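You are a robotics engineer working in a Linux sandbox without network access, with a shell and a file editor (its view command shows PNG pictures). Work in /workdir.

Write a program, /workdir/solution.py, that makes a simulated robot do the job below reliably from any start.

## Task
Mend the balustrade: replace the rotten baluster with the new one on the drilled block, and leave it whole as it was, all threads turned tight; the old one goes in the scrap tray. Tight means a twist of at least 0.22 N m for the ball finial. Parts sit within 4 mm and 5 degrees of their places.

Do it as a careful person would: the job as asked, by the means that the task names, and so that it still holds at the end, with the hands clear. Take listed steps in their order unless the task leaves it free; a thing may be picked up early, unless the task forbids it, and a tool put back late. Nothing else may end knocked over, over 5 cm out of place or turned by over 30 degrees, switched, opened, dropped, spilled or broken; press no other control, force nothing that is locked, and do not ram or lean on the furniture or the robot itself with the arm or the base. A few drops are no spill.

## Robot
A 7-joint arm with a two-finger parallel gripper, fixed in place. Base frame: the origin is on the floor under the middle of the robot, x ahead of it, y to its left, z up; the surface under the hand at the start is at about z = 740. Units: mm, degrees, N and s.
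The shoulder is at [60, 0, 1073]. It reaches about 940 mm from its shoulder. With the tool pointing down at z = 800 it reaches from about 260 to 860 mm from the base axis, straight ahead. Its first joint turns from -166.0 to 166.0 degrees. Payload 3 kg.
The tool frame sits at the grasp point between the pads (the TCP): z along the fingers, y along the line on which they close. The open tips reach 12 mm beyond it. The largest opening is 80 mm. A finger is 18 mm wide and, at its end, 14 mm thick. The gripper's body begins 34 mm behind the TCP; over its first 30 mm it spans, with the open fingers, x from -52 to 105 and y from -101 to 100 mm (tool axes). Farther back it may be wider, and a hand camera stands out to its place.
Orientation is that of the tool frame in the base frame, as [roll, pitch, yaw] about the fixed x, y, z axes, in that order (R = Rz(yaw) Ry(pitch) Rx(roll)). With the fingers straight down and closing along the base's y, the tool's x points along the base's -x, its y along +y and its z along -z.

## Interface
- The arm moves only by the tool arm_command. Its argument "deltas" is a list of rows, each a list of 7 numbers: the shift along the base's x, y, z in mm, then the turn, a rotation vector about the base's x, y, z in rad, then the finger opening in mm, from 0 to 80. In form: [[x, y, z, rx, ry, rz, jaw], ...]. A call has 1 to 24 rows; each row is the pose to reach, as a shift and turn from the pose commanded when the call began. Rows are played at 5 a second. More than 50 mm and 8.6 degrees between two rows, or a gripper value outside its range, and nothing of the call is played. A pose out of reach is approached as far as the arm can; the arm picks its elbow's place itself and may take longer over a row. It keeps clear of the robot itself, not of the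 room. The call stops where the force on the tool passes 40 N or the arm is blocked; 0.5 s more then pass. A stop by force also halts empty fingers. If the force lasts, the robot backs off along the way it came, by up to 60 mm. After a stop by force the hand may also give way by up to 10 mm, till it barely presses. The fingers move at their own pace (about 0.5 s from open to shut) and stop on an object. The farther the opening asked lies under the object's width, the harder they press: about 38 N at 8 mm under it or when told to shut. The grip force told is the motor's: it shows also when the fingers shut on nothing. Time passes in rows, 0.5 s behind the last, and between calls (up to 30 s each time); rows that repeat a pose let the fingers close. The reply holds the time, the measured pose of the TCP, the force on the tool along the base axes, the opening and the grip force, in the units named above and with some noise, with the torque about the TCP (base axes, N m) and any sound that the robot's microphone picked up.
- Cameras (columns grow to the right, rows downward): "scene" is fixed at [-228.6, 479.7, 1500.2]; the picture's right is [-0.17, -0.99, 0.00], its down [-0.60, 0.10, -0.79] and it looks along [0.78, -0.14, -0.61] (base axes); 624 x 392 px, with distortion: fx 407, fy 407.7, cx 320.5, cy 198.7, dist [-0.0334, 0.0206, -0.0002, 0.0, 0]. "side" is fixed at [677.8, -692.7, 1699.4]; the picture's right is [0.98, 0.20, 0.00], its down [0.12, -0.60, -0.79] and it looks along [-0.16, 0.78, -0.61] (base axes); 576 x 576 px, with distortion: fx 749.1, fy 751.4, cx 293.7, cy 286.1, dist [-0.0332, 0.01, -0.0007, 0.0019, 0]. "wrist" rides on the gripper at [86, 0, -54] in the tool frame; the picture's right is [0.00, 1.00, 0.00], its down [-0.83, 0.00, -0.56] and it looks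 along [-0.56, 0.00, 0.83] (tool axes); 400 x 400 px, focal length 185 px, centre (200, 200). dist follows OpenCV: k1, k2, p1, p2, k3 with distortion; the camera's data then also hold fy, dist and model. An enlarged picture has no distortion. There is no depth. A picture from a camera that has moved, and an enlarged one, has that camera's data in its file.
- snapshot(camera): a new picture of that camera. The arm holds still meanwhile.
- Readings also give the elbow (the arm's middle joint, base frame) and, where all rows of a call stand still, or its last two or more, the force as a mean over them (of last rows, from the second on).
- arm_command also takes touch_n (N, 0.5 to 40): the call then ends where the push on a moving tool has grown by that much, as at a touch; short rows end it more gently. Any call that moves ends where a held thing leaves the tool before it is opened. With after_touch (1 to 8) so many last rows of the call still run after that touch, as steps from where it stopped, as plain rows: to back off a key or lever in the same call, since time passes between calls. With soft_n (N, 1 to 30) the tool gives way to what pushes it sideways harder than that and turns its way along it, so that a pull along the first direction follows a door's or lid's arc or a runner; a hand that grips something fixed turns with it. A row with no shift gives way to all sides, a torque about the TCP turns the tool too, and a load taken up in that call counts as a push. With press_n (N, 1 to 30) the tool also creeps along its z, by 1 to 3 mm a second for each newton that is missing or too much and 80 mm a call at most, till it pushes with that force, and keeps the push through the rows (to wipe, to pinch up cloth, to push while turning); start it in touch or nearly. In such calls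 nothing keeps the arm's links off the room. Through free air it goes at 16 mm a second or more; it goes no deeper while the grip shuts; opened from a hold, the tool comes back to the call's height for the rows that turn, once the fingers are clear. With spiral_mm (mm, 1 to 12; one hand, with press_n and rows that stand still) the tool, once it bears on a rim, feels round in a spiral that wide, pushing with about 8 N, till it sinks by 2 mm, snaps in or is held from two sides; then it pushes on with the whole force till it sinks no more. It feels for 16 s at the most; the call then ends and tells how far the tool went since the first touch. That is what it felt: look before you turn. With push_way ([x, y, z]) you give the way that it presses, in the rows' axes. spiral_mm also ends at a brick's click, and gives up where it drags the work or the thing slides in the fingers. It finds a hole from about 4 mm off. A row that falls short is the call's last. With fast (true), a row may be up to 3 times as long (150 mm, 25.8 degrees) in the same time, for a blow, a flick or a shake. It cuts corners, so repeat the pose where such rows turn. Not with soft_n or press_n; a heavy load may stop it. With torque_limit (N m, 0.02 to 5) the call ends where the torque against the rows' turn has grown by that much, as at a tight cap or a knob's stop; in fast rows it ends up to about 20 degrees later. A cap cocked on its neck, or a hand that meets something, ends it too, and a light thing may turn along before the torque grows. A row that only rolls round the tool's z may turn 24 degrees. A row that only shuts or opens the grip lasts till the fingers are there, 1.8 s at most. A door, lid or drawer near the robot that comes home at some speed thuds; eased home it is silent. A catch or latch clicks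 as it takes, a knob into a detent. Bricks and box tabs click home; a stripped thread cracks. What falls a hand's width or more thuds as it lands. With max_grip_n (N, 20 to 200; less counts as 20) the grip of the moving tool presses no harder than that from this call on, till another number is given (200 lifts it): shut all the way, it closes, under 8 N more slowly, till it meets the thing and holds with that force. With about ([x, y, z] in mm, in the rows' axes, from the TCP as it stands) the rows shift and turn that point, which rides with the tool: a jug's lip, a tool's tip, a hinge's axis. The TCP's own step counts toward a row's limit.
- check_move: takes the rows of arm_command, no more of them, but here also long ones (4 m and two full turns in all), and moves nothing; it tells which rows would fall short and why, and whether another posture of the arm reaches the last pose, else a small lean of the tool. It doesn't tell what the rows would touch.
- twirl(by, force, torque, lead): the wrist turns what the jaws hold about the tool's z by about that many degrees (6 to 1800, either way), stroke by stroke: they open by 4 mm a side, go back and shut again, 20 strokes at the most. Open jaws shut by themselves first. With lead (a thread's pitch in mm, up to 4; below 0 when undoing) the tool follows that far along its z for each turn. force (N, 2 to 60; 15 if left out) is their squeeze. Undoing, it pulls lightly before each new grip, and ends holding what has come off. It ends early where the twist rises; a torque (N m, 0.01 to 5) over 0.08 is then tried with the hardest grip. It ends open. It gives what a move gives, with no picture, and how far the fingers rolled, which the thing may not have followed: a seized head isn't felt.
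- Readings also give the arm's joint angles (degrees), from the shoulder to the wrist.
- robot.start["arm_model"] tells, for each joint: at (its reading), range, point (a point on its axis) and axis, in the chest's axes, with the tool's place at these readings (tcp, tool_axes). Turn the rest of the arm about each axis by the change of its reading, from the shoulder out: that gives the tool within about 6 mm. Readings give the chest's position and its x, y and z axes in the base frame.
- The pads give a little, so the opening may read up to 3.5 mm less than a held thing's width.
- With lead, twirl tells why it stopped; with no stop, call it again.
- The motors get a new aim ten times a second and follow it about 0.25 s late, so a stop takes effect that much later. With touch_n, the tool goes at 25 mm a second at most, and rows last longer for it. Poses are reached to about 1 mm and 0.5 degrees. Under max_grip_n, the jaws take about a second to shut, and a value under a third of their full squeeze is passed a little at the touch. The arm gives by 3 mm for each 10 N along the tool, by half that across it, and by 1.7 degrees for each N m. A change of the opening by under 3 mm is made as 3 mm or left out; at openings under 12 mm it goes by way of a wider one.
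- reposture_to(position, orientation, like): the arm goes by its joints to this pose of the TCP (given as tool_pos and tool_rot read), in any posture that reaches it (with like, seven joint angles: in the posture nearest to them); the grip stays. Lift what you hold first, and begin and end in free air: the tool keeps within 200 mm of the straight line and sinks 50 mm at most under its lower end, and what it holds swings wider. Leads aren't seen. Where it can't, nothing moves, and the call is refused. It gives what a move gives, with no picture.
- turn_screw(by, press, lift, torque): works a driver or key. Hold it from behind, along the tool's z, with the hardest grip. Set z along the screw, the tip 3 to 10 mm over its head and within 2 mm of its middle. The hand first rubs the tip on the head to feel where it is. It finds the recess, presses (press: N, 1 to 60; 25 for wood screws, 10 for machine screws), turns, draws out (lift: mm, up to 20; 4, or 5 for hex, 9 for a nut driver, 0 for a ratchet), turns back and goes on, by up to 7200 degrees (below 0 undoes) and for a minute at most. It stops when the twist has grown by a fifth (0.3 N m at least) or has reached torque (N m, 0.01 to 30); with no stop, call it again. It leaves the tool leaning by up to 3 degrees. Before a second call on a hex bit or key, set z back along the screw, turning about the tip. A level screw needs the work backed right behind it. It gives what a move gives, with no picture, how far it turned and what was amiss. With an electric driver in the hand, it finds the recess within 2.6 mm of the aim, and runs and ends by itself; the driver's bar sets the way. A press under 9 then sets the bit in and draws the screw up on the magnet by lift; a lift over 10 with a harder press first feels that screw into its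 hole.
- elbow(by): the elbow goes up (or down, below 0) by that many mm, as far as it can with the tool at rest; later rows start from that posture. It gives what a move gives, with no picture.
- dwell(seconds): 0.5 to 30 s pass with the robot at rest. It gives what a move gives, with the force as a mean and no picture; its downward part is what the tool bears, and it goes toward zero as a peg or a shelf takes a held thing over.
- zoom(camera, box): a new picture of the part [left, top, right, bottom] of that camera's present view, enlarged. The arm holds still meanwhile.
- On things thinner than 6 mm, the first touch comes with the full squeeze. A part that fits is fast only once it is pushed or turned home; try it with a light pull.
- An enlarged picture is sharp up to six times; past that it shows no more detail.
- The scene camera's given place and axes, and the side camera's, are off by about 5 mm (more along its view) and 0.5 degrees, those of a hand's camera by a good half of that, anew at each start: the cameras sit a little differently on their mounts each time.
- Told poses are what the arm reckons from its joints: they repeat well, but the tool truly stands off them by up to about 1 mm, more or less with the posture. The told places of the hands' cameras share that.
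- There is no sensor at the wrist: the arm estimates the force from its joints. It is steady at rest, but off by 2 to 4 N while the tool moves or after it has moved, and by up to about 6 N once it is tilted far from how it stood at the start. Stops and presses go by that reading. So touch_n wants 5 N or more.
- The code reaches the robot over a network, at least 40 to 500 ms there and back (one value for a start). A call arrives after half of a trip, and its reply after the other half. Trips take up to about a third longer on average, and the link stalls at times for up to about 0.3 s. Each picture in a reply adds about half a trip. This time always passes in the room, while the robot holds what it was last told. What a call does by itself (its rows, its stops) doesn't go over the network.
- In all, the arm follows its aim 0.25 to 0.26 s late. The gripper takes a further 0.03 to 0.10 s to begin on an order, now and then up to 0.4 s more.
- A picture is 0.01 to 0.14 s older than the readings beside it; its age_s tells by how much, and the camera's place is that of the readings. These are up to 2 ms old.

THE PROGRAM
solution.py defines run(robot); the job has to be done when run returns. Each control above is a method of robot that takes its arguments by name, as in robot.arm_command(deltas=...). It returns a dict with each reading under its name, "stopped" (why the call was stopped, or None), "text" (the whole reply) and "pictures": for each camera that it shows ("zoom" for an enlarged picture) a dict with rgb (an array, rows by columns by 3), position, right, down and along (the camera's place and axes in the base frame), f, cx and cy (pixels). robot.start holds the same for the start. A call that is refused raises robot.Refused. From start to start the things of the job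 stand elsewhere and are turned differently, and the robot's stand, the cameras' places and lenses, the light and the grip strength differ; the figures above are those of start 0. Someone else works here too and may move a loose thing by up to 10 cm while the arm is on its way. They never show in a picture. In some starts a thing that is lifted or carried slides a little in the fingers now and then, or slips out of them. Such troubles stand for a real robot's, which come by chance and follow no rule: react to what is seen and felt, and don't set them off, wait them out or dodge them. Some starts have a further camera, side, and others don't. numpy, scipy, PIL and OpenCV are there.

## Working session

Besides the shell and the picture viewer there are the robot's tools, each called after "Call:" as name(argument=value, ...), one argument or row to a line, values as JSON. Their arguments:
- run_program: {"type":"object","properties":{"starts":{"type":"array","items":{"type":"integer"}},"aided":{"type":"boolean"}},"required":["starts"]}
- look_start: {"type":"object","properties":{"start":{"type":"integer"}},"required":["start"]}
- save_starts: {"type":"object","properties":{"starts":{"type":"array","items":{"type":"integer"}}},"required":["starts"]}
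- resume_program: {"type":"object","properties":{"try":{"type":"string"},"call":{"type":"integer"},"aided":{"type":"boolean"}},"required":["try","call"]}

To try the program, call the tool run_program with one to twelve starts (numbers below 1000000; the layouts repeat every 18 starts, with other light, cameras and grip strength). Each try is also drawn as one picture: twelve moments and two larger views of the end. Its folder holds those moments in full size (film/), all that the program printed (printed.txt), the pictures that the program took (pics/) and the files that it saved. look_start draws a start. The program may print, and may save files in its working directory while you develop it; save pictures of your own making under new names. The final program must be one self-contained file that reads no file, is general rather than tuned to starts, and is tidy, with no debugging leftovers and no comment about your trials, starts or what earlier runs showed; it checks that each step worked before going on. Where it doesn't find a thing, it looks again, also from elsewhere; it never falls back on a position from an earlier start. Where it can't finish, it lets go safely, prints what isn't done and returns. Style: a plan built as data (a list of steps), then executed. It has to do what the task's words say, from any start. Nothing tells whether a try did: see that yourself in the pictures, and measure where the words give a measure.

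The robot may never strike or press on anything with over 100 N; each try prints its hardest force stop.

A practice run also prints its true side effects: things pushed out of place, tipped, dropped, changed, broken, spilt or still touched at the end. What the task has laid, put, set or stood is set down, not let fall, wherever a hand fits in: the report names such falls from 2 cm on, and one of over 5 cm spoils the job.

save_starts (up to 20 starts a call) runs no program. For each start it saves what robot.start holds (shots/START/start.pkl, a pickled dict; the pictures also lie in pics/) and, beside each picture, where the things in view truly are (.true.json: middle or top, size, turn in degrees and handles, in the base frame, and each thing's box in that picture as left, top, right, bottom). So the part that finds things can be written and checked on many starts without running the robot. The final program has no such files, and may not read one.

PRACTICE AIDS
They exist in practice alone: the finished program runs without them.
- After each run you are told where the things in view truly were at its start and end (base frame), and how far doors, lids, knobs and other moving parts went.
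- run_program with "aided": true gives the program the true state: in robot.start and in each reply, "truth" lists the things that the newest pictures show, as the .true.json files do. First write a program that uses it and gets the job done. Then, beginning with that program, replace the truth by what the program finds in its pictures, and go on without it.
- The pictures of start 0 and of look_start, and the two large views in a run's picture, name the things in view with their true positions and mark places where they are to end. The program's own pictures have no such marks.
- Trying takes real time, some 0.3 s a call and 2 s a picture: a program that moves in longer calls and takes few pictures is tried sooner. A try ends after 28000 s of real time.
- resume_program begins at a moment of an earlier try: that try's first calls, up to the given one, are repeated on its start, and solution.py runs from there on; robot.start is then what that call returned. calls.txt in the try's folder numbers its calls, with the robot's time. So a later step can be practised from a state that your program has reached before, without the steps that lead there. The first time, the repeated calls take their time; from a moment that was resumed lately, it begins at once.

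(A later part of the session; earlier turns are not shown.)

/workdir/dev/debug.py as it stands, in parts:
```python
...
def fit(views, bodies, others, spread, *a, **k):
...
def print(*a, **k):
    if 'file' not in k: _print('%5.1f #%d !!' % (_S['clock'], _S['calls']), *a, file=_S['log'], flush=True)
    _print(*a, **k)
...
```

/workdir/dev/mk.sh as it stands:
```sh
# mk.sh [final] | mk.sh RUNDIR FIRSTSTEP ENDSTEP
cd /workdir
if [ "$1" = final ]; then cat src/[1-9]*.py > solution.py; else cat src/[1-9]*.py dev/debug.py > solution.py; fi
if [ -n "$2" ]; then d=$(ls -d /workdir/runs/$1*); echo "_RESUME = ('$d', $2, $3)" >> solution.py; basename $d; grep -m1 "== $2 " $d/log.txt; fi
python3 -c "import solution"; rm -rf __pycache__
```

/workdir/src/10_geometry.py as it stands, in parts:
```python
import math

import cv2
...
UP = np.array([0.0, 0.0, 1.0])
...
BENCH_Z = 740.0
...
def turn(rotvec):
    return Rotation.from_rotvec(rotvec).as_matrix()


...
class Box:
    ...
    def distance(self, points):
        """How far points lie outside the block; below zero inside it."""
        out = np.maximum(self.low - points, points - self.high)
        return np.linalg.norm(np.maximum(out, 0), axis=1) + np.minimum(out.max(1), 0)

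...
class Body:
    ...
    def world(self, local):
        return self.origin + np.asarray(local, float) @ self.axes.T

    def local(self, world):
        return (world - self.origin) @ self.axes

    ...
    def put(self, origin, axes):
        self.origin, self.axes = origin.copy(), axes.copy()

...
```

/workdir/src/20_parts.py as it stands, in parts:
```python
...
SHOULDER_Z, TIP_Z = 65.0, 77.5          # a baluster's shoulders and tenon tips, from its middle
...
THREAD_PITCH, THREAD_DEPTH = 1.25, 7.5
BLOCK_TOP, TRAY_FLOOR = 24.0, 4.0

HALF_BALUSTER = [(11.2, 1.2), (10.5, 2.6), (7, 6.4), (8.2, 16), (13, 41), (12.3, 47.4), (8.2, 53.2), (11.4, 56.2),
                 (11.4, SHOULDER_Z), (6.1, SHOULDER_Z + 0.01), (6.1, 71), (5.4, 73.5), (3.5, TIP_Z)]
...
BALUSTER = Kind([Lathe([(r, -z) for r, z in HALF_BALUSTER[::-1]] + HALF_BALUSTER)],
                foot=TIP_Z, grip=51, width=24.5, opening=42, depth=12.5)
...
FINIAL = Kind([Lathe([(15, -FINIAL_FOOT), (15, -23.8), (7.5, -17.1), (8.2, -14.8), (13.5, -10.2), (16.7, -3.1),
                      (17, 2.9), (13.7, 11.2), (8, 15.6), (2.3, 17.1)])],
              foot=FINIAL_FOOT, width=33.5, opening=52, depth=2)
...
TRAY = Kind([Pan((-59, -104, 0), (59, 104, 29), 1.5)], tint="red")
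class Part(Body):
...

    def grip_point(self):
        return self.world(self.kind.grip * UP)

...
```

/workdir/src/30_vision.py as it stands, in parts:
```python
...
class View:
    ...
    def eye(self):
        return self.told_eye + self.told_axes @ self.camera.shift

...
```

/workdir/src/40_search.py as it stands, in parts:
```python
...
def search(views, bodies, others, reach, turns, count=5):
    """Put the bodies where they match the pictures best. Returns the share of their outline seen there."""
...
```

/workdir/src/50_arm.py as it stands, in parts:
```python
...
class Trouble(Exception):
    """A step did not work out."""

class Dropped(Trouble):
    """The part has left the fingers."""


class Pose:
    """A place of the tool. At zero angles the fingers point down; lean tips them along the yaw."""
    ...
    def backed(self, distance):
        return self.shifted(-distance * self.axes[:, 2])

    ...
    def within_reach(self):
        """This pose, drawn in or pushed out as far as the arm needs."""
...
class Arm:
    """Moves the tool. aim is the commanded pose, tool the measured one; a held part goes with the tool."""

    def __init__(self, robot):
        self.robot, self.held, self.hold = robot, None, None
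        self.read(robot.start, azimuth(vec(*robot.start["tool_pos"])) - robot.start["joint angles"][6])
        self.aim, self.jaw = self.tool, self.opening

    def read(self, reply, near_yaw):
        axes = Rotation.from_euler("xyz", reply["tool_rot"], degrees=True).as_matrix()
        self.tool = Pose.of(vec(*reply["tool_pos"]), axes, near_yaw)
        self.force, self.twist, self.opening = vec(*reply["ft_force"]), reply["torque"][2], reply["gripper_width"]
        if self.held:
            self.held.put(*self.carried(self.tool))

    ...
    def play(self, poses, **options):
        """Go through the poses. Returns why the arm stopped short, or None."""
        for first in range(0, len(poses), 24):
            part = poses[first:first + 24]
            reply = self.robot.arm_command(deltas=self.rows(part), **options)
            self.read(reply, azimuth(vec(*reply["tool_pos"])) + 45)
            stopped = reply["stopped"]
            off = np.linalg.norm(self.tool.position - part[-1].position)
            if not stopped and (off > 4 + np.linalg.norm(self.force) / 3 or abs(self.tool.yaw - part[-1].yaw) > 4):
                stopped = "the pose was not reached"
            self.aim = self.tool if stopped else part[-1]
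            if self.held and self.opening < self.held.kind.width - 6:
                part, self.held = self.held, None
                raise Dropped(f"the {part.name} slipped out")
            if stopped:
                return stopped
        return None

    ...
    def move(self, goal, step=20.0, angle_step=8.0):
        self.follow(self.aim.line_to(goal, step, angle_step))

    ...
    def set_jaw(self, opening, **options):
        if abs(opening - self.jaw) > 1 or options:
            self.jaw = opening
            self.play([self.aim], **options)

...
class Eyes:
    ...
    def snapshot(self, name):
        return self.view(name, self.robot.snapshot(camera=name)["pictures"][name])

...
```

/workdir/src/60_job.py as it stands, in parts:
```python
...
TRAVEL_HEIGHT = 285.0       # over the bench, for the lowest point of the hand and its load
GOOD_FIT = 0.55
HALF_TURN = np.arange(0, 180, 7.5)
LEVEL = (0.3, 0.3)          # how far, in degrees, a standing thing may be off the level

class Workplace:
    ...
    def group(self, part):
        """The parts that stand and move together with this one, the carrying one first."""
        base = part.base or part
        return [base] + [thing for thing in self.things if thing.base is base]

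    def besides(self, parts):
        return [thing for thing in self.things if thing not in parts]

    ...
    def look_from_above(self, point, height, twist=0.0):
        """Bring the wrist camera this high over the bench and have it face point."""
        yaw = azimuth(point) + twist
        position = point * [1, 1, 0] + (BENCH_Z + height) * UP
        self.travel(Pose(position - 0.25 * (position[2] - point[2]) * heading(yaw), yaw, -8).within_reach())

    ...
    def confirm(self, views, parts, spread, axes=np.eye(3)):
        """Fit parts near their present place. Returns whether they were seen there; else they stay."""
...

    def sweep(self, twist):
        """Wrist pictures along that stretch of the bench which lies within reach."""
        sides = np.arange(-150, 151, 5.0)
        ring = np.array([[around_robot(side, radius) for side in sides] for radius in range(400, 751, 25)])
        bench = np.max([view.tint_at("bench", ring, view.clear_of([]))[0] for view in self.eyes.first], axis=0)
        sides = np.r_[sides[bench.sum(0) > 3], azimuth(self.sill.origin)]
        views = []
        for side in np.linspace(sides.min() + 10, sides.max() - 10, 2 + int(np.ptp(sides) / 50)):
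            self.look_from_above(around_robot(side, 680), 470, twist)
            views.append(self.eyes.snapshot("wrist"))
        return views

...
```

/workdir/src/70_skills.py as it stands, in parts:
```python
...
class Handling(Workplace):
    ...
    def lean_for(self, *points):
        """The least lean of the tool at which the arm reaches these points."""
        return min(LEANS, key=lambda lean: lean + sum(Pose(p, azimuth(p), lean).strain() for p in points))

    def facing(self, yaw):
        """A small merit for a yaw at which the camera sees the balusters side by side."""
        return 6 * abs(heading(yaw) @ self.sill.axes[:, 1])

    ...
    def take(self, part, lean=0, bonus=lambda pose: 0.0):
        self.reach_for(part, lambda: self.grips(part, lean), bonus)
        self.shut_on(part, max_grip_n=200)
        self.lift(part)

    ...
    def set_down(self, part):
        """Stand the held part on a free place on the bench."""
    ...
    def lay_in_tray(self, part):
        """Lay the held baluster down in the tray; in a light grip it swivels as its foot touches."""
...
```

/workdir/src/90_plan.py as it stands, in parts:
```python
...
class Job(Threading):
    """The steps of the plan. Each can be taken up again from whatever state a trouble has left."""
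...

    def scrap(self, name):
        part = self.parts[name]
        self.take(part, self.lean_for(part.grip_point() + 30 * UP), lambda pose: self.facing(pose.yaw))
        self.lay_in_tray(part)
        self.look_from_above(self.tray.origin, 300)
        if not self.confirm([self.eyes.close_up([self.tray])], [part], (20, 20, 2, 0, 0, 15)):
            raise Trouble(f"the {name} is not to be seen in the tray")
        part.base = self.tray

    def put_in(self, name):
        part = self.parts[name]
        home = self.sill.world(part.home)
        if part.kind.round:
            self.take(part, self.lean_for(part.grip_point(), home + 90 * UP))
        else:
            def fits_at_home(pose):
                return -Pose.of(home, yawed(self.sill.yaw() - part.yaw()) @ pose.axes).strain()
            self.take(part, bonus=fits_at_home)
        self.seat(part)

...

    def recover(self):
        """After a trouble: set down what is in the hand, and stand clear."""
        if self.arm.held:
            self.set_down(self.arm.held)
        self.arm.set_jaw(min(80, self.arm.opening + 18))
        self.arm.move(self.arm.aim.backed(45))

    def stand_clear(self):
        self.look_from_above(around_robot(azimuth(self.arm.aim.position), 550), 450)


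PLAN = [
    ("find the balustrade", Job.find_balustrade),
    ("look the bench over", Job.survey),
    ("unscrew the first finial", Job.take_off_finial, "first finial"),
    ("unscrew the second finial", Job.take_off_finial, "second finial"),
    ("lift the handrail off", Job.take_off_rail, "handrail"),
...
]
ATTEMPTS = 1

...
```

```bash
cd /workdir; grep -E "#22[0-2] " runs/018_start0/log.txt | cut -c1-260; grep -v search runs/015_start0/log.txt | cut -c1-200 | sed -n '/== 4/,/== 6/p' | grep -E "check_hold|set_down<take|release|lift"; cat runs/018_start0/printed.txt; grep -v search runs/015_start13/log.txt | cut -c1-200 | sed -n '/== 2/,/== 6/p' | grep -E "fit|comes_away|lift<|set_down<take" | head -60
```

```text
502.6 #220    shut_on<take<put_in 1 {'max_grip_n': 200} [420.6 249.8 754.3] F [ 1.8  1.  -0.1] Tz -0.14 w 49.9  
504.6 #221    lift<take<put_in 5 {'touch_n': 14} [420.5 249.3 768.3] F [ 0.7  1.7 -3.2] Tz -0.2 w 49.9  
506.6 #222    travel<sight_guides<seat 19  [420.3 249.2 911.4] F [ 0.5  0.4 -0.6] Tz -0.17 w 40.6 stopped in row 4: the held thing left the tool; the commanded pose is now the measured one  heard: thud
506.6 #222 !! put the handrail back: the handrail slipped out
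506.6 #222 !! Not done: put the handrail back; screw the second finial tight; screw the first finial tight; check the balustrade; stand clear
294.0 #117 == 4 lift the handrail off
310.8 #125    lift<take<take_off_rail 9 {'touch_n': 14} [675.1 324.7 978.9] F [ 0.5  0.8 -1.8] Tz -0.17 w 49.9  
316.1 #126    travel<set_down<take_off_rail 21  [420.3 250.  810.3] F [ 0.6  0.6 -2.2] Tz -0.08 w 49.9  
316.1 #127 fit38 confirm<check_hold v19 handrail 1 0.80 [419.8 249.6 806.1] yaw 125.2 tilt 0.1 d [-0.5 -0.3  0.1] true [420.0, 250.0, 806.0] -55.0 0
318.0 #128    move<set_down<take_off_rail 1  [420.3 249.6 805.4] F [ 0.8  0.5 -2.2] Tz 0.05 w 49.9  
321.8 #129    set_down<take_off_rail<f 10 {'touch_n': 6} [420.5 250.  754.7] F [ 1.   2.  -2.2] Tz -0.05 w 49.9 stopped in row 10: the force on the tool changed by as much as was asked; the commanded 
323.2 #130    let_go<release<set_down 1  [420.6 250.  754.8] F [1.  2.  0.2] Tz -0.1 w 73.9  
324.9 #131    move<release<set_down 4  [420.5 249.7 799. ] F [0.7 1.3 0.3] Tz -0.07 w 73.9  
324.9 #131 == 5 lift the drilled rail off
342.2 #139    lift<take<take_off_rail 11 {'touch_n': 14} [675.3 324.7 978.9] F [ 0.6  0.  -0.5] Tz -0.1 w 37.4  
348.8 #140    travel<set_down<take_off_rail 24  [ 594.9  210.9 1038.7] F [ 1.3  1.4 -0.5] Tz -0.21 w 37.4  
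353.0 #141    travel<set_down<take_off_rail 16  [580.4 190.2 809.5] F [-0.1  1.1 -0.1] Tz -0.29 w 37.4  
353.0 #142 fit42 confirm<check_hold v22 drilled rail 1 0.96 [581.1 188.3 801.7] yaw -69.5 tilt 0.1 d [ 0.7 -2.  -0.3] true [581.0, 189.0, 802.0] 110.0 1
354.9 #143    move<set_down<take_off_rail 1  [578.7 191.9 803.6] F [ 0.   1.3 -0.3] Tz -0.26 w 37.4  
358.5 #144    set_down<take_off_rail<f 10 {'touch_n': 6} [579.6 191.9 754. ] F [-0.1  1.7  4.8] Tz 0.09 w 37.4  
359.9 #145    let_go<release<set_down 1  [579.5 191.6 752.4] F [0.1 1.3 2.6] Tz -0.02 w 61.5  
361.8 #146    move<release<set_down 4  [578.9 191.5 796.8] F [-0.1  1.5  0.8] Tz -0.11 w 61.5  
put the handrail back: the handrail slipped out
Not done: put the handrail back; screw the second finial tight; screw the first finial tight; check the balustrade; stand clear
 41.4 #19 fit26 confirm<locate v11 sill 9 0.91 [812.3 152.5 740.9] yaw 62.1 tilt 0.1 d [-0.4  1.4  0.3] true [814.0, 149.0, 846.0] -118.0 0
 41.4 #19 fit27 confirm<locate v11 first finial 1 0.83 [749.9  33.4 972. ] yaw 62.1 tilt 0.2 d [0.1 0.1 0.2] true [750.0, 30.0, 965.0] -118.0 0
 45.3 #22 fit28 confirm<reach_for v12 first finial 1 0.85 [749.9  33.3 971.4] yaw 62.1 tilt 0.3 d [-0.  -0.1 -0.6] true [750.0, 30.0, 965.0] -118.0 0
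121.5 #58    move<comes_away<unscrew 1  [749.5  33.5 982.4] F [-1.   0.3 -0.2] Tz 0.04 w 32.0  
122.3 #59    move<comes_away<unscrew 1  [750.   33.6 979.2] F [-1.1  0.7  0.8] Tz -0.02 w 32.0  
124.0 #60    lift<unscrew<take_off_finial 5 {'touch_n': 14} [749.9  34.1 995.7] F [-1.3  0.4 -1.8] Tz -0.04 w 32.0  
131.9 #61    travel<set_down<take_off_finial 24  [ 725.5  238.3 1053.9] F [0.1 1.2 0.6] Tz 0.01 w 32.0  
136.9 #62    travel<set_down<take_off_finial 22  [700.1 330.6 824.4] F [-0.1  0.7  0.7] Tz -0.01 w 32.0  
136.9 #63 fit29 confirm<check_hold v13 first finial 1 0.97 [699.7 332.6 824. ] yaw 167.0 tilt 0.1 d [-0.5  2.2 -0.5] true [701.0, 330.0, 817.0] 71.0 0
137.7 #64    move<set_down<take_off_finial 1  [700.2 328.2 819.7] F [0.5 1.7 1.3] Tz -0.02 w 32.0  
140.9 #65    set_down<take_off_finial<f 10 {'touch_n': 6} [700.6 328.3 769.6] F [-2.5  1.1  4.4] Tz 0.09 w 32.0  
147.1 #69 fit30 confirm<locate v14 sill 8 0.92 [812.3 153.1 740.3] yaw 61.7 tilt 0.1 d [-0.   0.6 -0.6] true [815.0, 151.0, 846.0] -119.0 0
147.1 #69 fit31 confirm<locate v14 second finial 1 0.87 [876.6 272.4 971.1] yaw 61.7 tilt 0.2 d [-0.2  0.3  0.4] true [879.0, 270.0, 965.0] -119.0 0
151.0 #72 fit32 confirm<reach_for v15 second finial 1 0.90 [876.6 272.9 970.5] yaw 61.7 tilt 0.3 d [ 0.   0.5 -0.5] true [879.0, 270.0, 965.0] -119.0 0
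380.3 #208    move<comes_away<unscrew 1  [877.  272.3 978.9] F [ 0.6 -3.2  1.3] Tz 0.06 w 32.8  
381.1 #209    move<comes_away<unscrew 1  [876.9 272.5 977.4] F [ 1.8 -2.7  3.5] Tz 0.04 w 32.8  
388.6 #214    move<comes_away<unscrew 1  [876.1 273.6 980.4] F [-0.1 -0.2  1.8] Tz -0.03 w 32.4  
389.4 #215    move<comes_away<unscrew 1  [876.8 273.2 978.4] F [0.  0.2 4.8] Tz -0.04 w 32.0  
391.1 #216    lift<unscrew<take_off_finial 5 {'touch_n': 14} [876.5 273.3 993.3] F [-0.4  1.7  0.2] Tz 0.0 w 32.0  
398.2 #217    travel<set_down<take_off_finial 24  [ 740.6 -169.8  861.9] F [-0.6  0.5  1.7] Tz -0.12 w 32.0  
399.1 #218    travel<set_down<take_off_finial 2  [ 740.3 -169.9  823.4] F [-0.3  0.4  1.6] Tz -0.04 w 32.0  
399.1 #219 fit33 confirm<check_hold v16 second finial 1 0.90 [ 739.4 -168.8  823.4] yaw 34.4 tilt 1.1 d [-0.5  1.2  0.2] true [742.0, -171.0, 817.0] 158.0 1
400.0 #220    move<set_down<take_off_finial 1  [ 740.8 -170.5  818.5] F [-1.2  0.7  1.8] Tz -0.08 w 32.0  
403.4 #221    set_down<take_off_finial<f 10 {'touch_n': 6} [ 740.6 -170.8  769.3] F [-1.3  0.3  2.4] Tz 0.02 w 32.0 stopped in row 10: the force on the tool changed by as much as was asked; the comman
409.2 #225 fit34 confirm<locate v17 sill 7 0.91 [813.8 156.1 740.1] yaw 62.0 tilt 0.1 d [ 1.6  3.  -0.2] true [815.0, 153.0, 846.0] -118.0 0
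409.2 #225 fit35 confirm<locate v17 handrail 1 0.91 [814.4 156.5 931.3] yaw 62.0 tilt 0.2 d [0.1 0.2 0.2] true [815.0, 154.0, 931.0] -118.0 0
414.2 #228 fit36 confirm<reach_for v18 handrail 1 0.80 [814.3 156.5 931.1] yaw 61.9 tilt 0.4 d [-0.  -0.  -0.2] true [815.0, 154.0, 931.0] -118.0 0
418.9 #231    lift<take<take_off_rail 9 {'touch_n': 14} [814.9 156.5 979.5] F [-2.1  1.5 -3. ] Tz -0.04 w 49.9  
424.5 #232    travel<set_down<take_off_rail 24  [241.  450.4 963.4] F [-0.4  1.3 -0.7] Tz -0.05 w 49.9  
426.7 #233    travel<set_down<take_off_rail 8  [241.  450.5 810.4] F [-1.4  0.9 -1.7] Tz 0.05 w 49.9  
426.7 #234 fit37 confirm<check_hold v19 handrail 1 0.80 [240.3 451.9 806.3] yaw -1.8 tilt 0.1 d [0.1 1.4 0.2] true [241.0, 451.0, 805.0] 178.0 0
427.6 #235    move<set_down<take_off_rail 1  [241.2 448.9 805.6] F [-1.6  1.1 -2. ] Tz 0.07 w 49.9  
431.0 #236    set_down<take_off_rail<f 10 {'touch_n': 6} [241.6 449.1 756.2] F [-0.4 -0.3 -1. ] Tz -0.01 w 49.9 stopped in row 10: the force on the tool changed by as much as was asked; the commanded 
439.4 #241 fit38 confirm<locate v20 sill 6 0.91 [813.6 155.6 740. ] yaw 62.0 tilt 0.1 d [-0.2 -0.5 -0.1] true [815.0, 153.0, 846.0] -118.0 0
439.4 #241 fit39 confirm<locate v20 drilled rail 1 0.92 [813.9 155.9 912.8] yaw 62.0 tilt 0.1 d [-0.1  0.1 -0.2] true [815.0, 154.0, 913.0] -118.0 0
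444.3 #244 fit40 confirm<reach_for v21 drilled rail 1 0.92 [814.  156.3 913.5] yaw 62.0 tilt 0.3 d [0.1 0.4 0.6] true [815.0, 154.0, 913.0] -118.0 0
449.6 #247    lift<take<take_off_rail 11 {'touch_n': 14} [813.7 156.4 980.5] F [-0.9  0.5 -1.2] Tz -0.01 w 37.4  
455.1 #248    travel<set_down<take_off_rail 24  [560.1 -10.6 810.9] F [-1.5 -0.3 -0.8] Tz 0.04 w 37.4  
455.1 #249 fit41 confirm<check_hold v22 drilled rail 1 0.96 [559.9  -9.9 802.6] yaw 138.4 tilt 0.3 d [0.4 0.2 0. ] true [561.0, -12.0, 802.0] -42.0 0
456.0 #250    move<set_down<take_off_rail 1  [559.8 -10.6 806. ] F [-1.4 -0.3 -0.4] Tz 0.01 w 37.4  
459.3 #251    set_down<take_off_rail<f 10 {'touch_n': 6} [559.8 -10.9 756.2] F [-1.9  0.6  1.2] Tz -0.06 w 37.4 stopped in row 10: the force on the tool changed by as much as was asked; the commanded 
```

```bash
cd /workdir && python3 - <<'E'
p='src/50_arm.py'; s=open(p).read()
s=s.replace('''class Dropped(Trouble):
    """The part has left the fingers."""


''','')
s=s.replace('''        self.robot, self.held, self.hold = robot, None, None
''','''        self.robot, self.held, self.hold, self.lost = robot, None, None, None
''')
s=s.replace('''    """Moves the tool. aim is the commanded pose, tool the measured one; a held part goes with the tool."""''',
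'''    """Moves the tool. aim is the commanded pose, tool the measured one.

    A held part goes with the tool; lost is a part that has slipped out and is still to be found.
    """''')
s=s.replace('''            if self.held and self.opening < self.held.kind.width - 6:
                part, self.held = self.held, None
                raise Dropped(f"the {part.name} slipped out")''','''            if self.held and (self.opening < self.held.kind.width - 8.8 or "left the tool" in (stopped or "")):
                self.lost, self.held = self.held, None
                raise Trouble(f"the {self.lost.name} slipped out")''')
open(p,'w').write(s)

p='src/20_parts.py'; s=open(p).read()
s=s.replace('''    def grip_point(self):''','''    def rests(self):
        """The ways in which the part can rest on a level top: its origin's height, its axes, and its turns."""
        hull = self.kind.hull
        upright = [] if self.kind is BALUSTER else [(self.kind.foot, np.eye(3), [0.0] if self.kind.round else HALF_TURN)]
        roll = math.radians(86 if self.kind is FINIAL else 90)
        return upright + [(hull.high[1], turn([roll, 0, 0]), 2 * HALF_TURN if self.kind is FINIAL else HALF_TURN)]

    def grip_point(self):''')
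s=s.replace('''BLOCK_TOP, TRAY_FLOOR = 24.0, 4.0
''','''BLOCK_TOP, TRAY_FLOOR = 24.0, 4.0
HALF_TURN = np.arange(0, 180, 7.5)
''')
open(p,'w').write(s)

p='src/60_job.py'; s=open(p).read()
s=s.replace("HALF_TURN = np.arange(0, 180, 7.5)\n","")
s=s.replace('''    def sweep(self, twist):''','''    def seats(self, part):
        """The seats that a part could have fallen into, as the carrying part and the place on it."""
        seats = [(self.block, (BLOCK_TOP + SHOULDER_Z) * UP)] if part is self.parts["new baluster"] else []
        return seats + [(self.sill, part.home + (part.kind is FINIAL) * THREAD_DEPTH * UP)]

    def find_fallen(self, part):
        """Find a part that has slipped: back in a seat, or wherever it has come to rest."""
        below, views = part.origin * [1, 1, 0] + self.sill.origin[2] * UP, []
        part.origin = below
        for twists, reach in (((-40, 50), 200), ((140, -90), 350), (None, 1100)):
            for twist in twists or ():
                self.look_from_above(below, 420, twist)
                views.append(self.eyes.snapshot("wrist"))
            views += [] if twists else self.sweep(0) + self.sweep(90)
            self.confirm(views, self.group(self.sill), (5, 5, 0.5, 0, 0, 1.5))
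            found = []
            for base, place in self.seats(part):
                part.put(base.world(place), base.axes)
                found.append((fit(views, [part], self.things, (2, 2, 2, 1, 1, 1)), base, part.pose()))
            for height, axes, turns in part.rests():
                part.put(below + height * UP, axes)
                search(views, [part], self.besides([part]), reach, turns, count=8)
                found.append((fit(views, [part], self.things, (3, 3, 5, 3, 3, 3)), None, part.pose()))
            share, base, pose = max(found, key=lambda entry: entry[0])
            if share > GOOD_FIT:
                part.base = base
                return part.put(*pose)
            part.origin = below
        raise Trouble(f"the {part.name} is not to be found")

    def sweep(self, twist):''')
open(p,'w').write(s)

p='src/90_plan.py'; s=open(p).read()
a=s.index("    def recover(self):"); b=s.index("    def stand_clear")
s=s[:a]+'''    def recover(self):
        """After a trouble: empty the hand, draw it back, and find what has slipped."""
        arm = self.arm
        if arm.held:
            self.set_down(arm.held)
        if arm.tool.position[2] < BENCH_Z + TRAVEL_HEIGHT:
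            arm.set_jaw(max(arm.jaw, min(80, arm.opening + 18)))
            arm.move(arm.aim.backed(45).within_reach(), step=12)
        if arm.lost:
            self.find_fallen(arm.lost)
            arm.lost = None

'''+s[b:]
a=s.index("ATTEMPTS = 1")
s=s[:a]+'''ATTEMPTS = 3


def attempt(robot, title, *actions):
    """Carry the actions out in turn. Returns whether all went well."""
    try:
        for action in actions:
            action()
    except (Trouble, robot.Refused) as trouble:
        print(f"{title}: {trouble}")
        return False
    return True


def run(robot):
    job = Job(robot)
    for number, (title, step, *arguments) in enumerate(PLAN):
        action = functools.partial(step, job, *arguments)
        if not (attempt(robot, title, action)
                or any(attempt(robot, title, job.recover, action) for _ in range(ATTEMPTS - 1))):
            attempt(robot, "let go", job.recover)
            attempt(robot, "stand clear", job.stand_clear)
            print("Not done: " + "; ".join(entry[0] for entry in PLAN[number:]))
            return
    print("The balustrade is mended.")
'''
s=s.replace('''        part = self.parts[name]
        self.take(part, self.lean_for(part.grip_point() + 30 * UP), lambda pose: self.facing(pose.yaw))
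        self.lay_in_tray(part)
''','''        part = self.parts[name]
        if not self.lies_in_tray(part):
            self.take(part, self.lean_for(part.grip_point() + 30 * UP), lambda pose: self.facing(pose.yaw))
            self.lay_in_tray(part)
''')
s=s.replace('''    def scrap(self, name):''','''    def lies_in_tray(self, part):
        ends = self.tray.local(part.world([TIP_Z * UP, -TIP_Z * UP]))
        return TRAY.hull.distance(ends).max() < 0

    def scrap(self, name):''')
s=s.replace('''        home = self.sill.world(part.home)
        if part.kind.round:''','''        home = self.sill.world(part.home)
        if part.base is self.sill:
            return
        if part.kind.round:''')
open(p,'w').write(s)
p='src/10_geometry.py'; s=open(p).read()
s=s.replace("import math\n","import functools\nimport math\n",1)
open(p,'w').write(s)
E
sh dev/mk.sh 018_start0 10 99
```

```text
018_start0
489.1 #213 == 10 put the handrail back
```

```bash
cd /workdir && echo "Arm.lost = None" >> solution.py; sed -n '1p;212,214p;$p' runs/018_start0/calls.txt
```

```text
1 6.1 s arm_command
212 487.4 s arm_command
213 489.1 s arm_command
214 493.4 s arm_command
222 506.6 s arm_command
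```

Call:
resume_program(
  try="018_start0",
  call=213,
  aided=true,
)

```text
start 0: the program ran to its end; ended at 806 s after 165 calls; force stops 1, the hardest at 52 N; side effects: grille handrail is still touched; picture: runs/019_start0/film.png
truly, at the start (base frame, mm): balustrade sill middle [675.0, 327.0, 846.0], turned -48.0 degrees; baluster middle [621.0, 387.0, 841.0], turned -48.0 degrees; baluster middle [727.0, 102.0, 829.0], turned -20.0 degrees; baluster middle [694.0, 307.0, 841.0], turned -48.0 degrees; baluster middle [730.0, 267.0, 841.0], turned -48.0 degrees; drilled rail middle [675.0, 327.0, 913.0], turned -48.0 degrees; handrail middle [675.0, 327.0, 931.0], turned -48.0 degrees; ball finial middle [585.0, 427.0, 965.0], turned -48.0 degrees; ball finial middle [766.0, 227.0, 965.0], turned -48.0 degrees; rotten baluster middle [657.0, 347.0, 841.0], turned -48.0 degrees; scrap tray top [324.0, 536.0, 744.0], turned -45.0 degrees
truly, at the end (base frame, mm): balustrade sill middle [370.0, 228.0, 846.0], turned -43.0 degrees; baluster middle [310.0, 283.0, 841.0], turned -42.0 degrees; baluster middle [350.0, 246.0, 841.0], turned -54.0 degrees; baluster middle [389.0, 209.0, 841.0], turned -42.0 degrees; baluster middle [429.0, 173.0, 841.0], turned -43.0 degrees; drilled rail middle [370.0, 228.0, 913.0], turned -43.0 degrees; handrail middle [420.0, 250.0, 1187.0], turned -145.0 degrees; ball finial middle [419.0, 412.0, 763.0], turned -56.0 degrees; ball finial middle [761.0, -70.0, 763.0], turned 151.0 degrees; rotten baluster middle [321.0, 533.0, 757.0], turned -45.0 degrees; scrap tray top [324.0, 536.0, 744.0], turned -45.0 degrees
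put the handrail back: the handrail did not go into its place
put the handrail back: the handrail did not go into its place
put the handrail back: the sill is not to be seen
let go: the arm was stopped (stopped in row 10: the force on the tool passed its limit at 52 N (the readings are from after the stop); the commanded pose is now the measured one)
Not done: put the handrail back; screw the second finial tight; screw the first finial tight; check the balustrade; stand clear
```

```bash
cd /workdir; grep -v search runs/019_start0/log.txt | cut -c1-190 | grep -v "travel<" | head -130
```

```text
  0.0 #213 == 10 put the handrail back
493.4 #215 fit0 confirm<locate v0 handrail 1 0.74 [420.6 249.8 750.8] yaw 125.3 tilt 0.0 d [ 0.6  0.2 -0.2] true [420.0, 250.0, 751.0] -55.0 0
499.4 #217    reach_for<take<put_in 9 {'touch_n': 8} [421.3 249.6 754.7] F [1.7 1.3 0. ] Tz -0.08 w 74.5  
499.4 #218 fit1 confirm<reach_for v1 handrail 1 0.80 [420.3 249.6 750.5] yaw 125.3 tilt 0.1 d [-0.4 -0.2 -0.4] true [420.0, 250.0, 751.0] -55.0 0
501.3 #219    move<reach_for<take 1  [420.8 249.7 754.8] F [ 1.5  1.2 -0.1] Tz -0.12 w 74.5  
502.7 #220    shut_on<take<put_in 1 {'max_grip_n': 200} [420.6 249.8 753.6] F [ 1.5  1.1 -0.2] Tz -0.18 w 49.9  
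504.7 #221    lift<take<put_in 5 {'touch_n': 14} [420.5 249.3 768. ] F [ 0.6  1.6 -2.8] Tz -0.26 w 49.9  
509.7 #223 fit2 confirm<locate v2 sill 6 0.82 [676.4 325.7 739.9] yaw 132.8 tilt 0.0 d [ 0.4 -0.2  0.4] true [675.0, 326.0, 846.0] -47.0 0
509.7 #224 fit3 sight_guides<seat v3 guides 1 0.86 [676.3 325.5 739.9] yaw 132.8 tilt 0.0 d [-0.1 -0.1 -0. ] 
515.6 #226 fit4 confirm<check_hold v4 handrail 1 0.80 [676.1 325.5 968.6] yaw 133.0 tilt 0.2 d [-0.2 -0.2  0.5] true [676.0, 326.0, 969.0] -47.0 0
517.5 #227    move<hover<seat 1  [676.4 325.7 971.5] F [-0.1  1.1 -2.9] Tz -0.24 w 49.9  
519.6 #228    seat<put_in<f 5 {'touch_n': 7} [676.9 325.4 957. ] F [ 0.8  0.8 -2.4] Tz -0.18 w 49.9  
519.6 #229 fit5 confirm<check_hold v5 handrail 1 0.80 [676.8 325.3 955. ] yaw 133.4 tilt 0.6 d [0.1 0.1 0.6] true [676.0, 326.0, 955.0] -47.0 0
522.8 #230    seat<put_in<f 7 {'touch_n': 7} [676.9 325.3 933.7] F [-0.4  0.7  3.2] Tz -0.03 w 49.9  
522.8 #231 fit6 confirm<check_hold v6 handrail 1 0.80 [678.3 326.5 935. ] yaw 132.8 tilt 0.4 d [1.5 1.3 3.2] true [676.0, 326.0, 931.0] -47.0 0
526.5 #232    seat<put_in<f 8 {'touch_n': 16} [677.  326.3 971.3] F [ 1.2  0.6 -2.3] Tz -0.11 w 49.9  
530.5 #234 fit7 confirm<locate v7 sill 6 0.90 [676.1 325.6 740. ] yaw 132.7 tilt 0.0 d [-0.1  0.1  0.1] true [675.0, 326.0, 846.0] -47.0 0
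530.5 #235 fit8 sight_guides<seat v8 guides 1 0.86 [675.9 325.4 740. ] yaw 132.8 tilt 0.0 d [-0.2 -0.2 -0. ] 
536.3 #237 fit9 confirm<check_hold v9 handrail 1 0.80 [674.2 324.2 963.8] yaw 132.9 tilt 0.0 d [-2.  -1.8 -4.5] true [674.0, 325.0, 964.0] -47.0 0
538.1 #238    move<hover<seat 1  [676.2 326.9 972.5] F [ 0.1  2.3 -1.7] Tz -0.21 w 49.9  
539.3 #239    move<hover<seat 1  [677.5 325.2 972.3] F [ 0.3  2.  -2. ] Tz -0.06 w 49.9  
541.3 #240    seat<put_in<f 5 {'touch_n': 7} [677.3 325.5 957.8] F [ 1.   1.6 -2.1] Tz -0.19 w 49.9  
541.3 #241 fit10 confirm<check_hold v10 handrail 1 0.80 [676.8 325.1 954.7] yaw 132.8 tilt 0.1 d [0.2 0.2 0.2] true [677.0, 326.0, 955.0] -47.0 0
544.6 #242    seat<put_in<f 7 {'touch_n': 7} [677.1 325.5 933.8] F [0.4 1.9 1.7] Tz -0.12 w 49.9  
544.6 #243 fit11 confirm<check_hold v11 handrail 1 0.80 [677.2 325.9 932.4] yaw 133.7 tilt 1.5 d [0.6 0.8 1.6] true [677.0, 326.0, 931.0] -47.0 0
548.3 #244    seat<put_in<f 8 {'touch_n': 16} [677.1 325.6 972. ] F [ 0.2  1.2 -2.9] Tz -0.24 w 49.9  
552.3 #246 fit12 confirm<locate v12 sill 6 0.85 [676.6 325.7 740.1] yaw 132.9 tilt 0.0 d [0.7 0.3 0.1] true [676.0, 326.0, 846.0] -47.0 0
552.3 #247 fit13 sight_guides<seat v13 guides 1 0.82 [676.2 325.3 740. ] yaw 132.8 tilt 0.0 d [-0.4 -0.4 -0.1] 
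558.2 #249 fit14 confirm<check_hold v14 handrail 1 0.80 [673.7 327.  967.3] yaw 132.1 tilt 1.9 d [-0.6 -0.6 -1.4] true [674.0, 327.0, 968.0] -48.0 2
560.0 #250    move<hover<seat 1  [674.5 327.7 971.6] F [-0.8  0.8 -2.4] Tz -0.06 w 49.9  
561.8 #251    seat<put_in<f 5 {'touch_n': 7} [674.5 328.  965.1] F [-0.8  0.5 -1.5] Tz -0.09 w 49.9 stopped in row 4: the force on the tool changed by as much as was asked; the commanded pos
563.7 #252    seat<put_in<f 4 {'touch_n': 12} [674.7 327.9 965. ] F [-1.2 -0.2  1.1] Tz -0.13 w 49.9 stopped in row 4: the force on the tool changed by as much as was asked; the commanded po
563.7 #253 fit15 confirm<check_hold v15 handrail 1 0.80 [674.1 327.6 961.9] yaw 132.1 tilt 0.2 d [-0.2 -0.1 -0.3] true [674.0, 328.0, 962.0] -48.0 0
566.2 #254    seat<put_in<f 4 {'touch_n': 16} [674.4 327.3 971. ] F [-0.7  0.9 -1.9] Tz -0.34 w 49.9  
570.2 #256 fit16 confirm<locate v16 sill 6 0.84 [676.5 325.7 740.1] yaw 132.8 tilt 0.0 d [0.3 0.4 0.1] true [676.0, 326.0, 846.0] -47.0 0
570.2 #257 fit17 sight_guides<seat v17 guides 1 0.86 [676.2 325.4 740.1] yaw 132.8 tilt 0.0 d [-0.2 -0.3 -0.1] 
576.0 #259 fit18 confirm<check_hold v18 handrail 1 0.80 [678.7 323.  969. ] yaw 132.4 tilt 0.6 d [0.2 0.2 0.5] true [678.0, 324.0, 969.0] -48.0 1
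577.9 #260    move<hover<seat 1  [678.2 323.4 971.1] F [ 0.2  0.8 -1.6] Tz -0.19 w 49.9  
579.0 #261    move<hover<seat 1  [679.  323.4 971.4] F [ 0.   0.9 -1.8] Tz -0.24 w 49.9  
581.0 #262    seat<put_in<f 5 {'touch_n': 7} [679.4 323.4 965.1] F [ 0.8  0.3 -1.6] Tz -0.12 w 49.9 stopped in row 4: the force on the tool changed by as much as was asked; the commanded pos
582.8 #263    seat<put_in<f 4 {'touch_n': 12} [678.7 323.6 965.1] F [0.4 0.2 0.3] Tz -0.23 w 49.9 stopped in row 4: the force on the tool changed by as much as was asked; the commanded pos 
582.8 #264 fit19 confirm<check_hold v19 handrail 1 0.80 [678.4 323.5 962.1] yaw 132.7 tilt 0.2 d [ 0.   0.  -0.4] true [678.0, 324.0, 962.0] -47.0 0
585.2 #265    seat<put_in<f 4 {'touch_n': 16} [678.6 322.9 971.5] F [ 0.7  0.3 -2.4] Tz -0.1 w 49.9  
585.2 #265 !! put the handrail back: the handrail did not go into its place
590.6 #267 fit20 confirm<check_hold v20 handrail 1 0.80 [419.7 249.7 805.8] yaw 125.1 tilt 0.1 d [-0.2 -0.1 -0.2] true [420.0, 250.0, 806.0] -55.0 0
592.5 #268    move<set_down<recover 1  [420.3 249.6 803.9] F [ 1.4  1.1 -1.5] Tz -0.12 w 49.9  
596.3 #269    set_down<recover<attempt 10 {'touch_n': 6} [420.7 249.5 753.5] F [ 1.   1.5 -0.9] Tz -0.1 w 49.9 stopped in row 10: the force on the tool changed by as much as was asked; the c
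597.6 #270    let_go<release<set_down 1  [420.7 249.5 753.6] F [1.  1.5 1.5] Tz -0.11 w 73.9  
599.4 #271    move<release<set_down 4  [420.1 249.7 798.2] F [ 1.6  0.7 -0.1] Tz -0.06 w 73.9  
600.7 #272    recover<attempt<<genexpr> 1  [420.2 249.9 798. ] F [ 1.7  0.8 -0.3] Tz -0.07 w 80.0  
602.5 #273    move<recover<attempt 4  [420.5 250.3 843.8] F [1.6 0.4 0.5] Tz -0.26 w 80.0  
602.5 #273 == 10 put the handrail back
604.2 #275 fit21 confirm<locate v21 handrail 1 0.75 [420.7 249.7 750.9] yaw 125.2 tilt 0.0 d [ 0.5  0.4 -0.1] true [420.0, 250.0, 751.0] -55.0 0
610.3 #277    reach_for<take<put_in 9 {'touch_n': 8} [420.3 249.7 754.7] F [0.2 0.1 0.5] Tz 0.02 w 73.9  
610.3 #278 fit22 confirm<reach_for v22 handrail 1 0.80 [420.2 249.4 750.6] yaw 125.1 tilt 0.1 d [-0.5 -0.3 -0.3] true [420.0, 250.0, 751.0] -55.0 0
612.2 #279    move<reach_for<take 1  [420.3 249.6 754.8] F [0.2 0.2 0.7] Tz 0.02 w 73.9  
613.5 #280    shut_on<take<put_in 1 {'max_grip_n': 200} [420.3 249.6 754.9] F [-0.5 -1.6  3.5] Tz 0.03 w 49.9  
615.6 #281    lift<take<put_in 5 {'touch_n': 14} [419.8 249.6 768.4] F [ 0.5  0.7 -1.8] Tz -0.13 w 49.9  
620.9 #283 fit23 confirm<locate v23 sill 6 0.83 [676.2 325.6 740.1] yaw 132.8 tilt 0.0 d [0.  0.1 0.1] true [676.0, 326.0, 846.0] -47.0 0
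620.9 #284 fit24 sight_guides<seat v24 guides 1 0.88 [676.  325.4 740.1] yaw 132.8 tilt 0.0 d [-0.2 -0.2 -0.1] 
626.6 #286 fit25 confirm<check_hold v25 handrail 1 0.80 [675.  324.7 968.6] yaw 132.4 tilt 0.2 d [-0.4 -0.4  0.6] true [675.0, 325.0, 969.0] -48.0 0
628.4 #287    move<hover<seat 1  [676.1 325.9 972.4] F [-0.5  1.1 -2.1] Tz -0.29 w 49.9  
630.5 #288    seat<put_in<f 5 {'touch_n': 7} [675.9 326.4 959. ] F [-0.1  0.9 -2.2] Tz -0.2 w 49.9  
630.5 #289 fit26 confirm<check_hold v26 handrail 1 0.80 [675.9 326.2 954.9] yaw 132.9 tilt 0.8 d [ 0.3  0.3 -0.4] true [676.0, 327.0, 954.0] -48.0 0
633.7 #290    seat<put_in<f 7 {'touch_n': 7} [676.1 326.  935.1] F [-1.4  0.8  3.6] Tz 0.1 w 49.9  
633.7 #291 fit27 confirm<check_hold v27 handrail 1 0.78 [676.6 326.4 932.8] yaw 133.3 tilt 1.6 d [0.4 0.6 1.8] true [676.0, 326.0, 931.0] -48.0 0
637.6 #292    seat<put_in<f 8 {'touch_n': 16} [676.2 326.4 973.1] F [ 0.8  0.8 -3.5] Tz -0.22 w 49.9  
641.8 #294 fit28 confirm<locate v28 sill 6 0.82 [676.3 325.7 740.1] yaw 132.9 tilt 0.0 d [0.2 0.3 0.1] true [676.0, 326.0, 846.0] -47.0 0
641.8 #295 fit29 sight_guides<seat v29 guides 1 0.86 [676.1 325.6 740.1] yaw 132.8 tilt 0.0 d [-0.2 -0.1 -0.1] 
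647.9 #297 fit30 confirm<check_hold v30 handrail 1 0.80 [674.5 324.7 967.2] yaw 131.7 tilt 1.6 d [-1.  -0.8 -2. ] true [675.0, 325.0, 967.0] -48.0 1
649.7 #298    move<hover<seat 1  [676.1 326.3 973.7] F [ 0.4  1.9 -2.5] Tz -0.31 w 49.9  
650.9 #299    move<hover<seat 1  [677.  326.1 972.8] F [ 0.5  2.2 -2.4] Tz -0.06 w 49.9  
653.0 #300    seat<put_in<f 5 {'touch_n': 7} [676.6 325.9 960.1] F [1.2 1.8 1. ] Tz -0.18 w 49.9  
653.0 #301 fit31 confirm<check_hold v31 handrail 1 0.80 [676.4 325.9 956.2] yaw 133.3 tilt 0.3 d [0.3 0.4 0.4] true [676.0, 326.0, 956.0] -48.0 3
656.3 #302    seat<put_in<f 7 {'touch_n': 7} [676.2 325.9 934.9] F [-0.6  1.4  3.4] Tz 0.18 w 49.9  
656.3 #303 fit32 confirm<check_hold v32 handrail 1 0.80 [676.3 326.2 932.1] yaw 133.6 tilt 2.7 d [0.2 0.4 1.1] true [676.0, 326.0, 931.0] -48.0 0
660.0 #304    seat<put_in<f 8 {'touch_n': 16} [677.  325.9 973.2] F [ 1.6  1.6 -1.2] Tz -0.04 w 49.9  
664.0 #306 fit33 confirm<locate v33 sill 6 0.90 [676.9 325.8 740.2] yaw 132.6 tilt 0.0 d [0.8 0.2 0.2] true [676.0, 326.0, 846.0] -48.0 0
664.0 #307 fit34 sight_guides<seat v34 guides 1 0.86 [676.6 325.5 740.2] yaw 132.5 tilt 0.0 d [-0.3 -0.3 -0.1] 
669.8 #309 fit35 confirm<check_hold v35 handrail 1 0.80 [673.5 327.1 967.4] yaw 131.3 tilt 2.3 d [-0.6 -0.5 -1.3] true [674.0, 327.0, 968.0] -49.0 2
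671.6 #310    move<hover<seat 1  [674.8 327.4 972.5] F [-0.2  0.3 -3.8] Tz 0.13 w 49.9  
672.8 #311    move<hover<seat 1  [674.5 327.9 973.1] F [-0.3  0.5 -3.2] Tz 0.0 w 49.9  
674.7 #312    seat<put_in<f 5 {'touch_n': 7} [674.6 328.7 966.3] F [ 0.   0.9 -2.2] Tz -0.02 w 49.9 stopped in row 4: the force on the tool changed by as much as was asked; the commanded pos
676.6 #313    seat<put_in<f 4 {'touch_n': 12} [675.6 328.9 966.2] F [ 0.   0.9 -0.7] Tz -0.03 w 49.9 stopped in row 4: the force on the tool changed by as much as was asked; the commanded po
676.6 #314 fit36 confirm<check_hold v36 handrail 1 0.80 [675.2 328.8 962. ] yaw 131.3 tilt 0.2 d [ 0.1  0.1 -0.1] true [675.0, 329.0, 962.0] -49.0 0
679.1 #315    seat<put_in<f 4 {'touch_n': 16} [674.3 327.8 973.3] F [ 0.4  1.8 -2.7] Tz -0.15 w 49.9  
683.1 #317 fit37 confirm<locate v37 sill 6 0.80 [677.  325.7 740.3] yaw 132.6 tilt 0.0 d [0.4 0.2 0.2] true [676.0, 326.0, 846.0] -48.0 0
683.1 #318 fit38 sight_guides<seat v38 guides 1 0.86 [676.8 325.5 740.3] yaw 132.6 tilt 0.0 d [-0.2 -0.2 -0.1] 
688.9 #320 fit39 confirm<check_hold v39 handrail 1 0.80 [678.3 323.  969.2] yaw 132.1 tilt 0.3 d [-0.2 -0.2  0. ] true [679.0, 323.0, 969.0] -48.0 0
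690.8 #321    move<hover<seat 1  [678.9 323.3 972.9] F [-0.4  1.7 -1.5] Tz -0.24 w 49.9  
691.9 #322    move<hover<seat 1  [678.9 323.3 972.9] F [-0.4  1.7 -1.6] Tz -0.24 w 49.9  
694.0 #323    seat<put_in<f 5 {'touch_n': 7} [679.3 323.2 966.6] F [ 0.   0.5 -0.5] Tz -0.07 w 49.9 stopped in row 5: the force on the tool changed by as much as was asked; the commanded pos
695.8 #324    seat<put_in<f 4 {'touch_n': 12} [679.1 324.  966.3] F [-0.4  0.5  0.8] Tz -0.06 w 49.9 stopped in row 4: the force on the tool changed by as much as was asked; the commanded po
695.8 #325 fit40 confirm<check_hold v40 handrail 1 0.80 [679.  324.2 962.9] yaw 133.1 tilt 0.9 d [0.4 0.5 0.8] true [679.0, 324.0, 962.0] -47.0 0
698.2 #326    seat<put_in<f 4 {'touch_n': 16} [679.6 323.6 972.9] F [ 0.6  0.9 -2.1] Tz -0.18 w 49.9  
698.2 #326 !! put the handrail back: the handrail did not go into its place
703.9 #328 fit41 confirm<check_hold v41 handrail 1 0.80 [419.9 248.8 805.1] yaw 124.8 tilt 1.2 d [-0.4 -0.2 -1. ] true [420.0, 249.0, 805.0] -55.0 1
705.7 #329    move<set_down<recover 1  [420.4 249.8 804.8] F [-0.1  0.3 -2.1] Tz 0.05 w 49.9  
709.5 #330    set_down<recover<attempt 10 {'touch_n': 6} [420.6 249.6 755.2] F [ 0.4  1.3 -2.5] Tz -0.09 w 49.9 stopped in row 10: the force on the tool changed by as much as was asked; the 
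710.8 #331    let_go<release<set_down 1  [420.6 249.6 755.4] F [ 0.4  1.4 -0.2] Tz -0.06 w 73.9  
712.6 #332    move<release<set_down 4  [420.3 250.  799.6] F [-0.4  1.1  0.5] Tz -0.1 w 73.9  
713.8 #333    recover<attempt<<genexpr> 1  [420.2 250.2 800. ] F [-0.4  1.4  0.7] Tz -0.15 w 80.0  
715.6 #334    move<recover<attempt 4  [419.9 250.3 844.3] F [ 0.5  0.7 -0.8] Tz 0.0 w 80.0  
715.6 #334 == 10 put the handrail back
717.6 #336 fit42 confirm<locate v42 handrail 1 0.74 [420.7 249.2 750.7] yaw 124.9 tilt 0.0 d [ 0.5 -0.4 -0.3] true [420.0, 250.0, 751.0] -55.0 0
723.6 #338    reach_for<take<put_in 9 {'touch_n': 8} [420.9 249.  754.4] F [1.2 1.3 0.6] Tz -0.02 w 73.9  
723.6 #339 fit43 confirm<reach_for v43 handrail 1 0.80 [420.5 249.1 750.8] yaw 124.8 tilt 0.1 d [-0.2 -0.1  0.1] true [420.0, 250.0, 751.0] -55.0 0
725.5 #340    move<reach_for<take 1  [420.9 249.  754.5] F [1.2 1.3 0.6] Tz -0.02 w 73.9  
726.9 #341    shut_on<take<put_in 1 {'max_grip_n': 200} [420.7 248.9 754.5] F [0.2 1.  1.3] Tz -0.13 w 49.9  
728.9 #342    lift<take<put_in 5 {'touch_n': 14} [420.9 249.3 768.4] F [ 1.2  1.5 -1.7] Tz -0.15 w 49.9  
734.3 #344 fit44 confirm<locate v44 sill 6 0.87 [676.8 325.5 740.3] yaw 132.6 tilt 0.0 d [0.  0.  0.1] true [676.0, 326.0, 846.0] -48.0 0
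734.3 #345 fit45 sight_guides<seat v45 guides 1 0.88 [676.6 325.3 740.3] yaw 132.5 tilt 0.0 d [-0.2 -0.2 -0.1] 
740.1 #347 fit46 confirm<check_hold v46 handrail 1 0.80 [676.7 324.8 968.5] yaw 132.1 tilt 0.0 d [-0.4 -0.3  0.4] true [677.0, 326.0, 969.0] -48.0 0
742.0 #348    move<hover<seat 1  [677.1 325.2 972.2] F [ 1.   1.5 -2. ] Tz -0.13 w 49.9  
744.0 #349    seat<put_in<f 5 {'touch_n': 7} [677.1 325.3 958. ] F [ 2.   1.  -1.5] Tz -0.08 w 49.9  
744.0 #350 fit47 confirm<check_hold v47 handrail 1 0.80 [676.7 325.2 954.5] yaw 132.2 tilt 0.0 d [ 0.1  0.1 -0.2] true [677.0, 326.0, 955.0] -48.0 0
747.3 #351    seat<put_in<f 7 {'touch_n': 7} [677.  325.7 934.2] F [0.5 0.1 2. ] Tz 0.0 w 49.9  
747.3 #352 fit48 confirm<check_hold v48 handrail 1 0.80 [677.2 326.5 932.8] yaw 133.1 tilt 1.6 d [0.6 0.9 2.2] true [677.0, 326.0, 931.0] -48.0 0
751.0 #353    seat<put_in<f 8 {'touch_n': 16} [677.2 325.6 972.4] F [ 0.7  0.9 -1.5] Tz -0.07 w 49.9  
755.0 #355 fit49 confirm<locate v49 sill 6 0.84 [676.9 325.4 740.1] yaw 132.6 tilt 0.0 d [ 0.3  0.1 -0.1] true [676.0, 326.0, 846.0] -48.0 0
755.0 #356 fit50 sight_guides<seat v50 guides 1 0.86 [676.6 325.4 740.1] yaw 132.5 tilt 0.0 d [-0.3 -0.  -0.1] 
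760.7 #358 fit51 confirm<check_hold v51 handrail 1 0.80 [676.  323.6 966.2] yaw 131.7 tilt 1.4 d [-1.4 -1.4 -1.9] true [676.0, 325.0, 966.0] -48.0 1
762.5 #359    move<hover<seat 1  [677.9 326.2 971.3] F [ 0.2  1.6 -0.9] Tz -0.03 w 49.9  
764.6 #360    seat<put_in<f 5 {'touch_n': 7} [678.1 325.5 958.9] F [1.4 1.3 1.8] Tz 0.08 w 49.9  
764.6 #361 fit52 confirm<check_hold v52 handrail 1 0.80 [677.5 325.6 955.7] yaw 132.7 tilt 0.6 d [0.5 0.7 0. ] true [677.0, 326.0, 956.0] -48.0 3
766.9 #362    seat<put_in<f 7 {'touch_n': 7} [677.6 325.6 953.8] F [ 1.2  1.4 -1. ] Tz -0.03 w 49.9 stopped in row 3: the force on the tool changed by as much as was asked; the commanded pos
768.4 #363    seat<put_in<f 6 {'touch_n': 12} [677.6 325.6 953.8] F [1.1 0.8 0.6] Tz -0.08 w 49.9 stopped in row 2: the force on the tool changed by as much as was asked; the commanded pos 
768.4 #364 fit53 confirm<check_hold v53 handrail 1 0.80 [677.6 326.4 951.4] yaw 133.3 tilt 1.5 d [0.5 0.8 0.9] true [677.0, 326.0, 950.0] -48.0 5
771.4 #365    seat<put_in<f 6 {'touch_n': 16} [678.5 326.3 972.3] F [  1.7   1.1 -14. ] Tz -0.18 w 49.9  
775.5 #367 fit54 confirm<locate v54 sill 6 0.31 [687.  330.9 740.2] yaw 132.4 tilt 0.0 d [10.4  5.5  0.1] true [702.0, 358.0, 950.0] -135.0 1
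```

```bash
cd /workdir && python3 dev/vf.py 019 480 3 4 6 31 52 53 3
```

```text
(no output)
```

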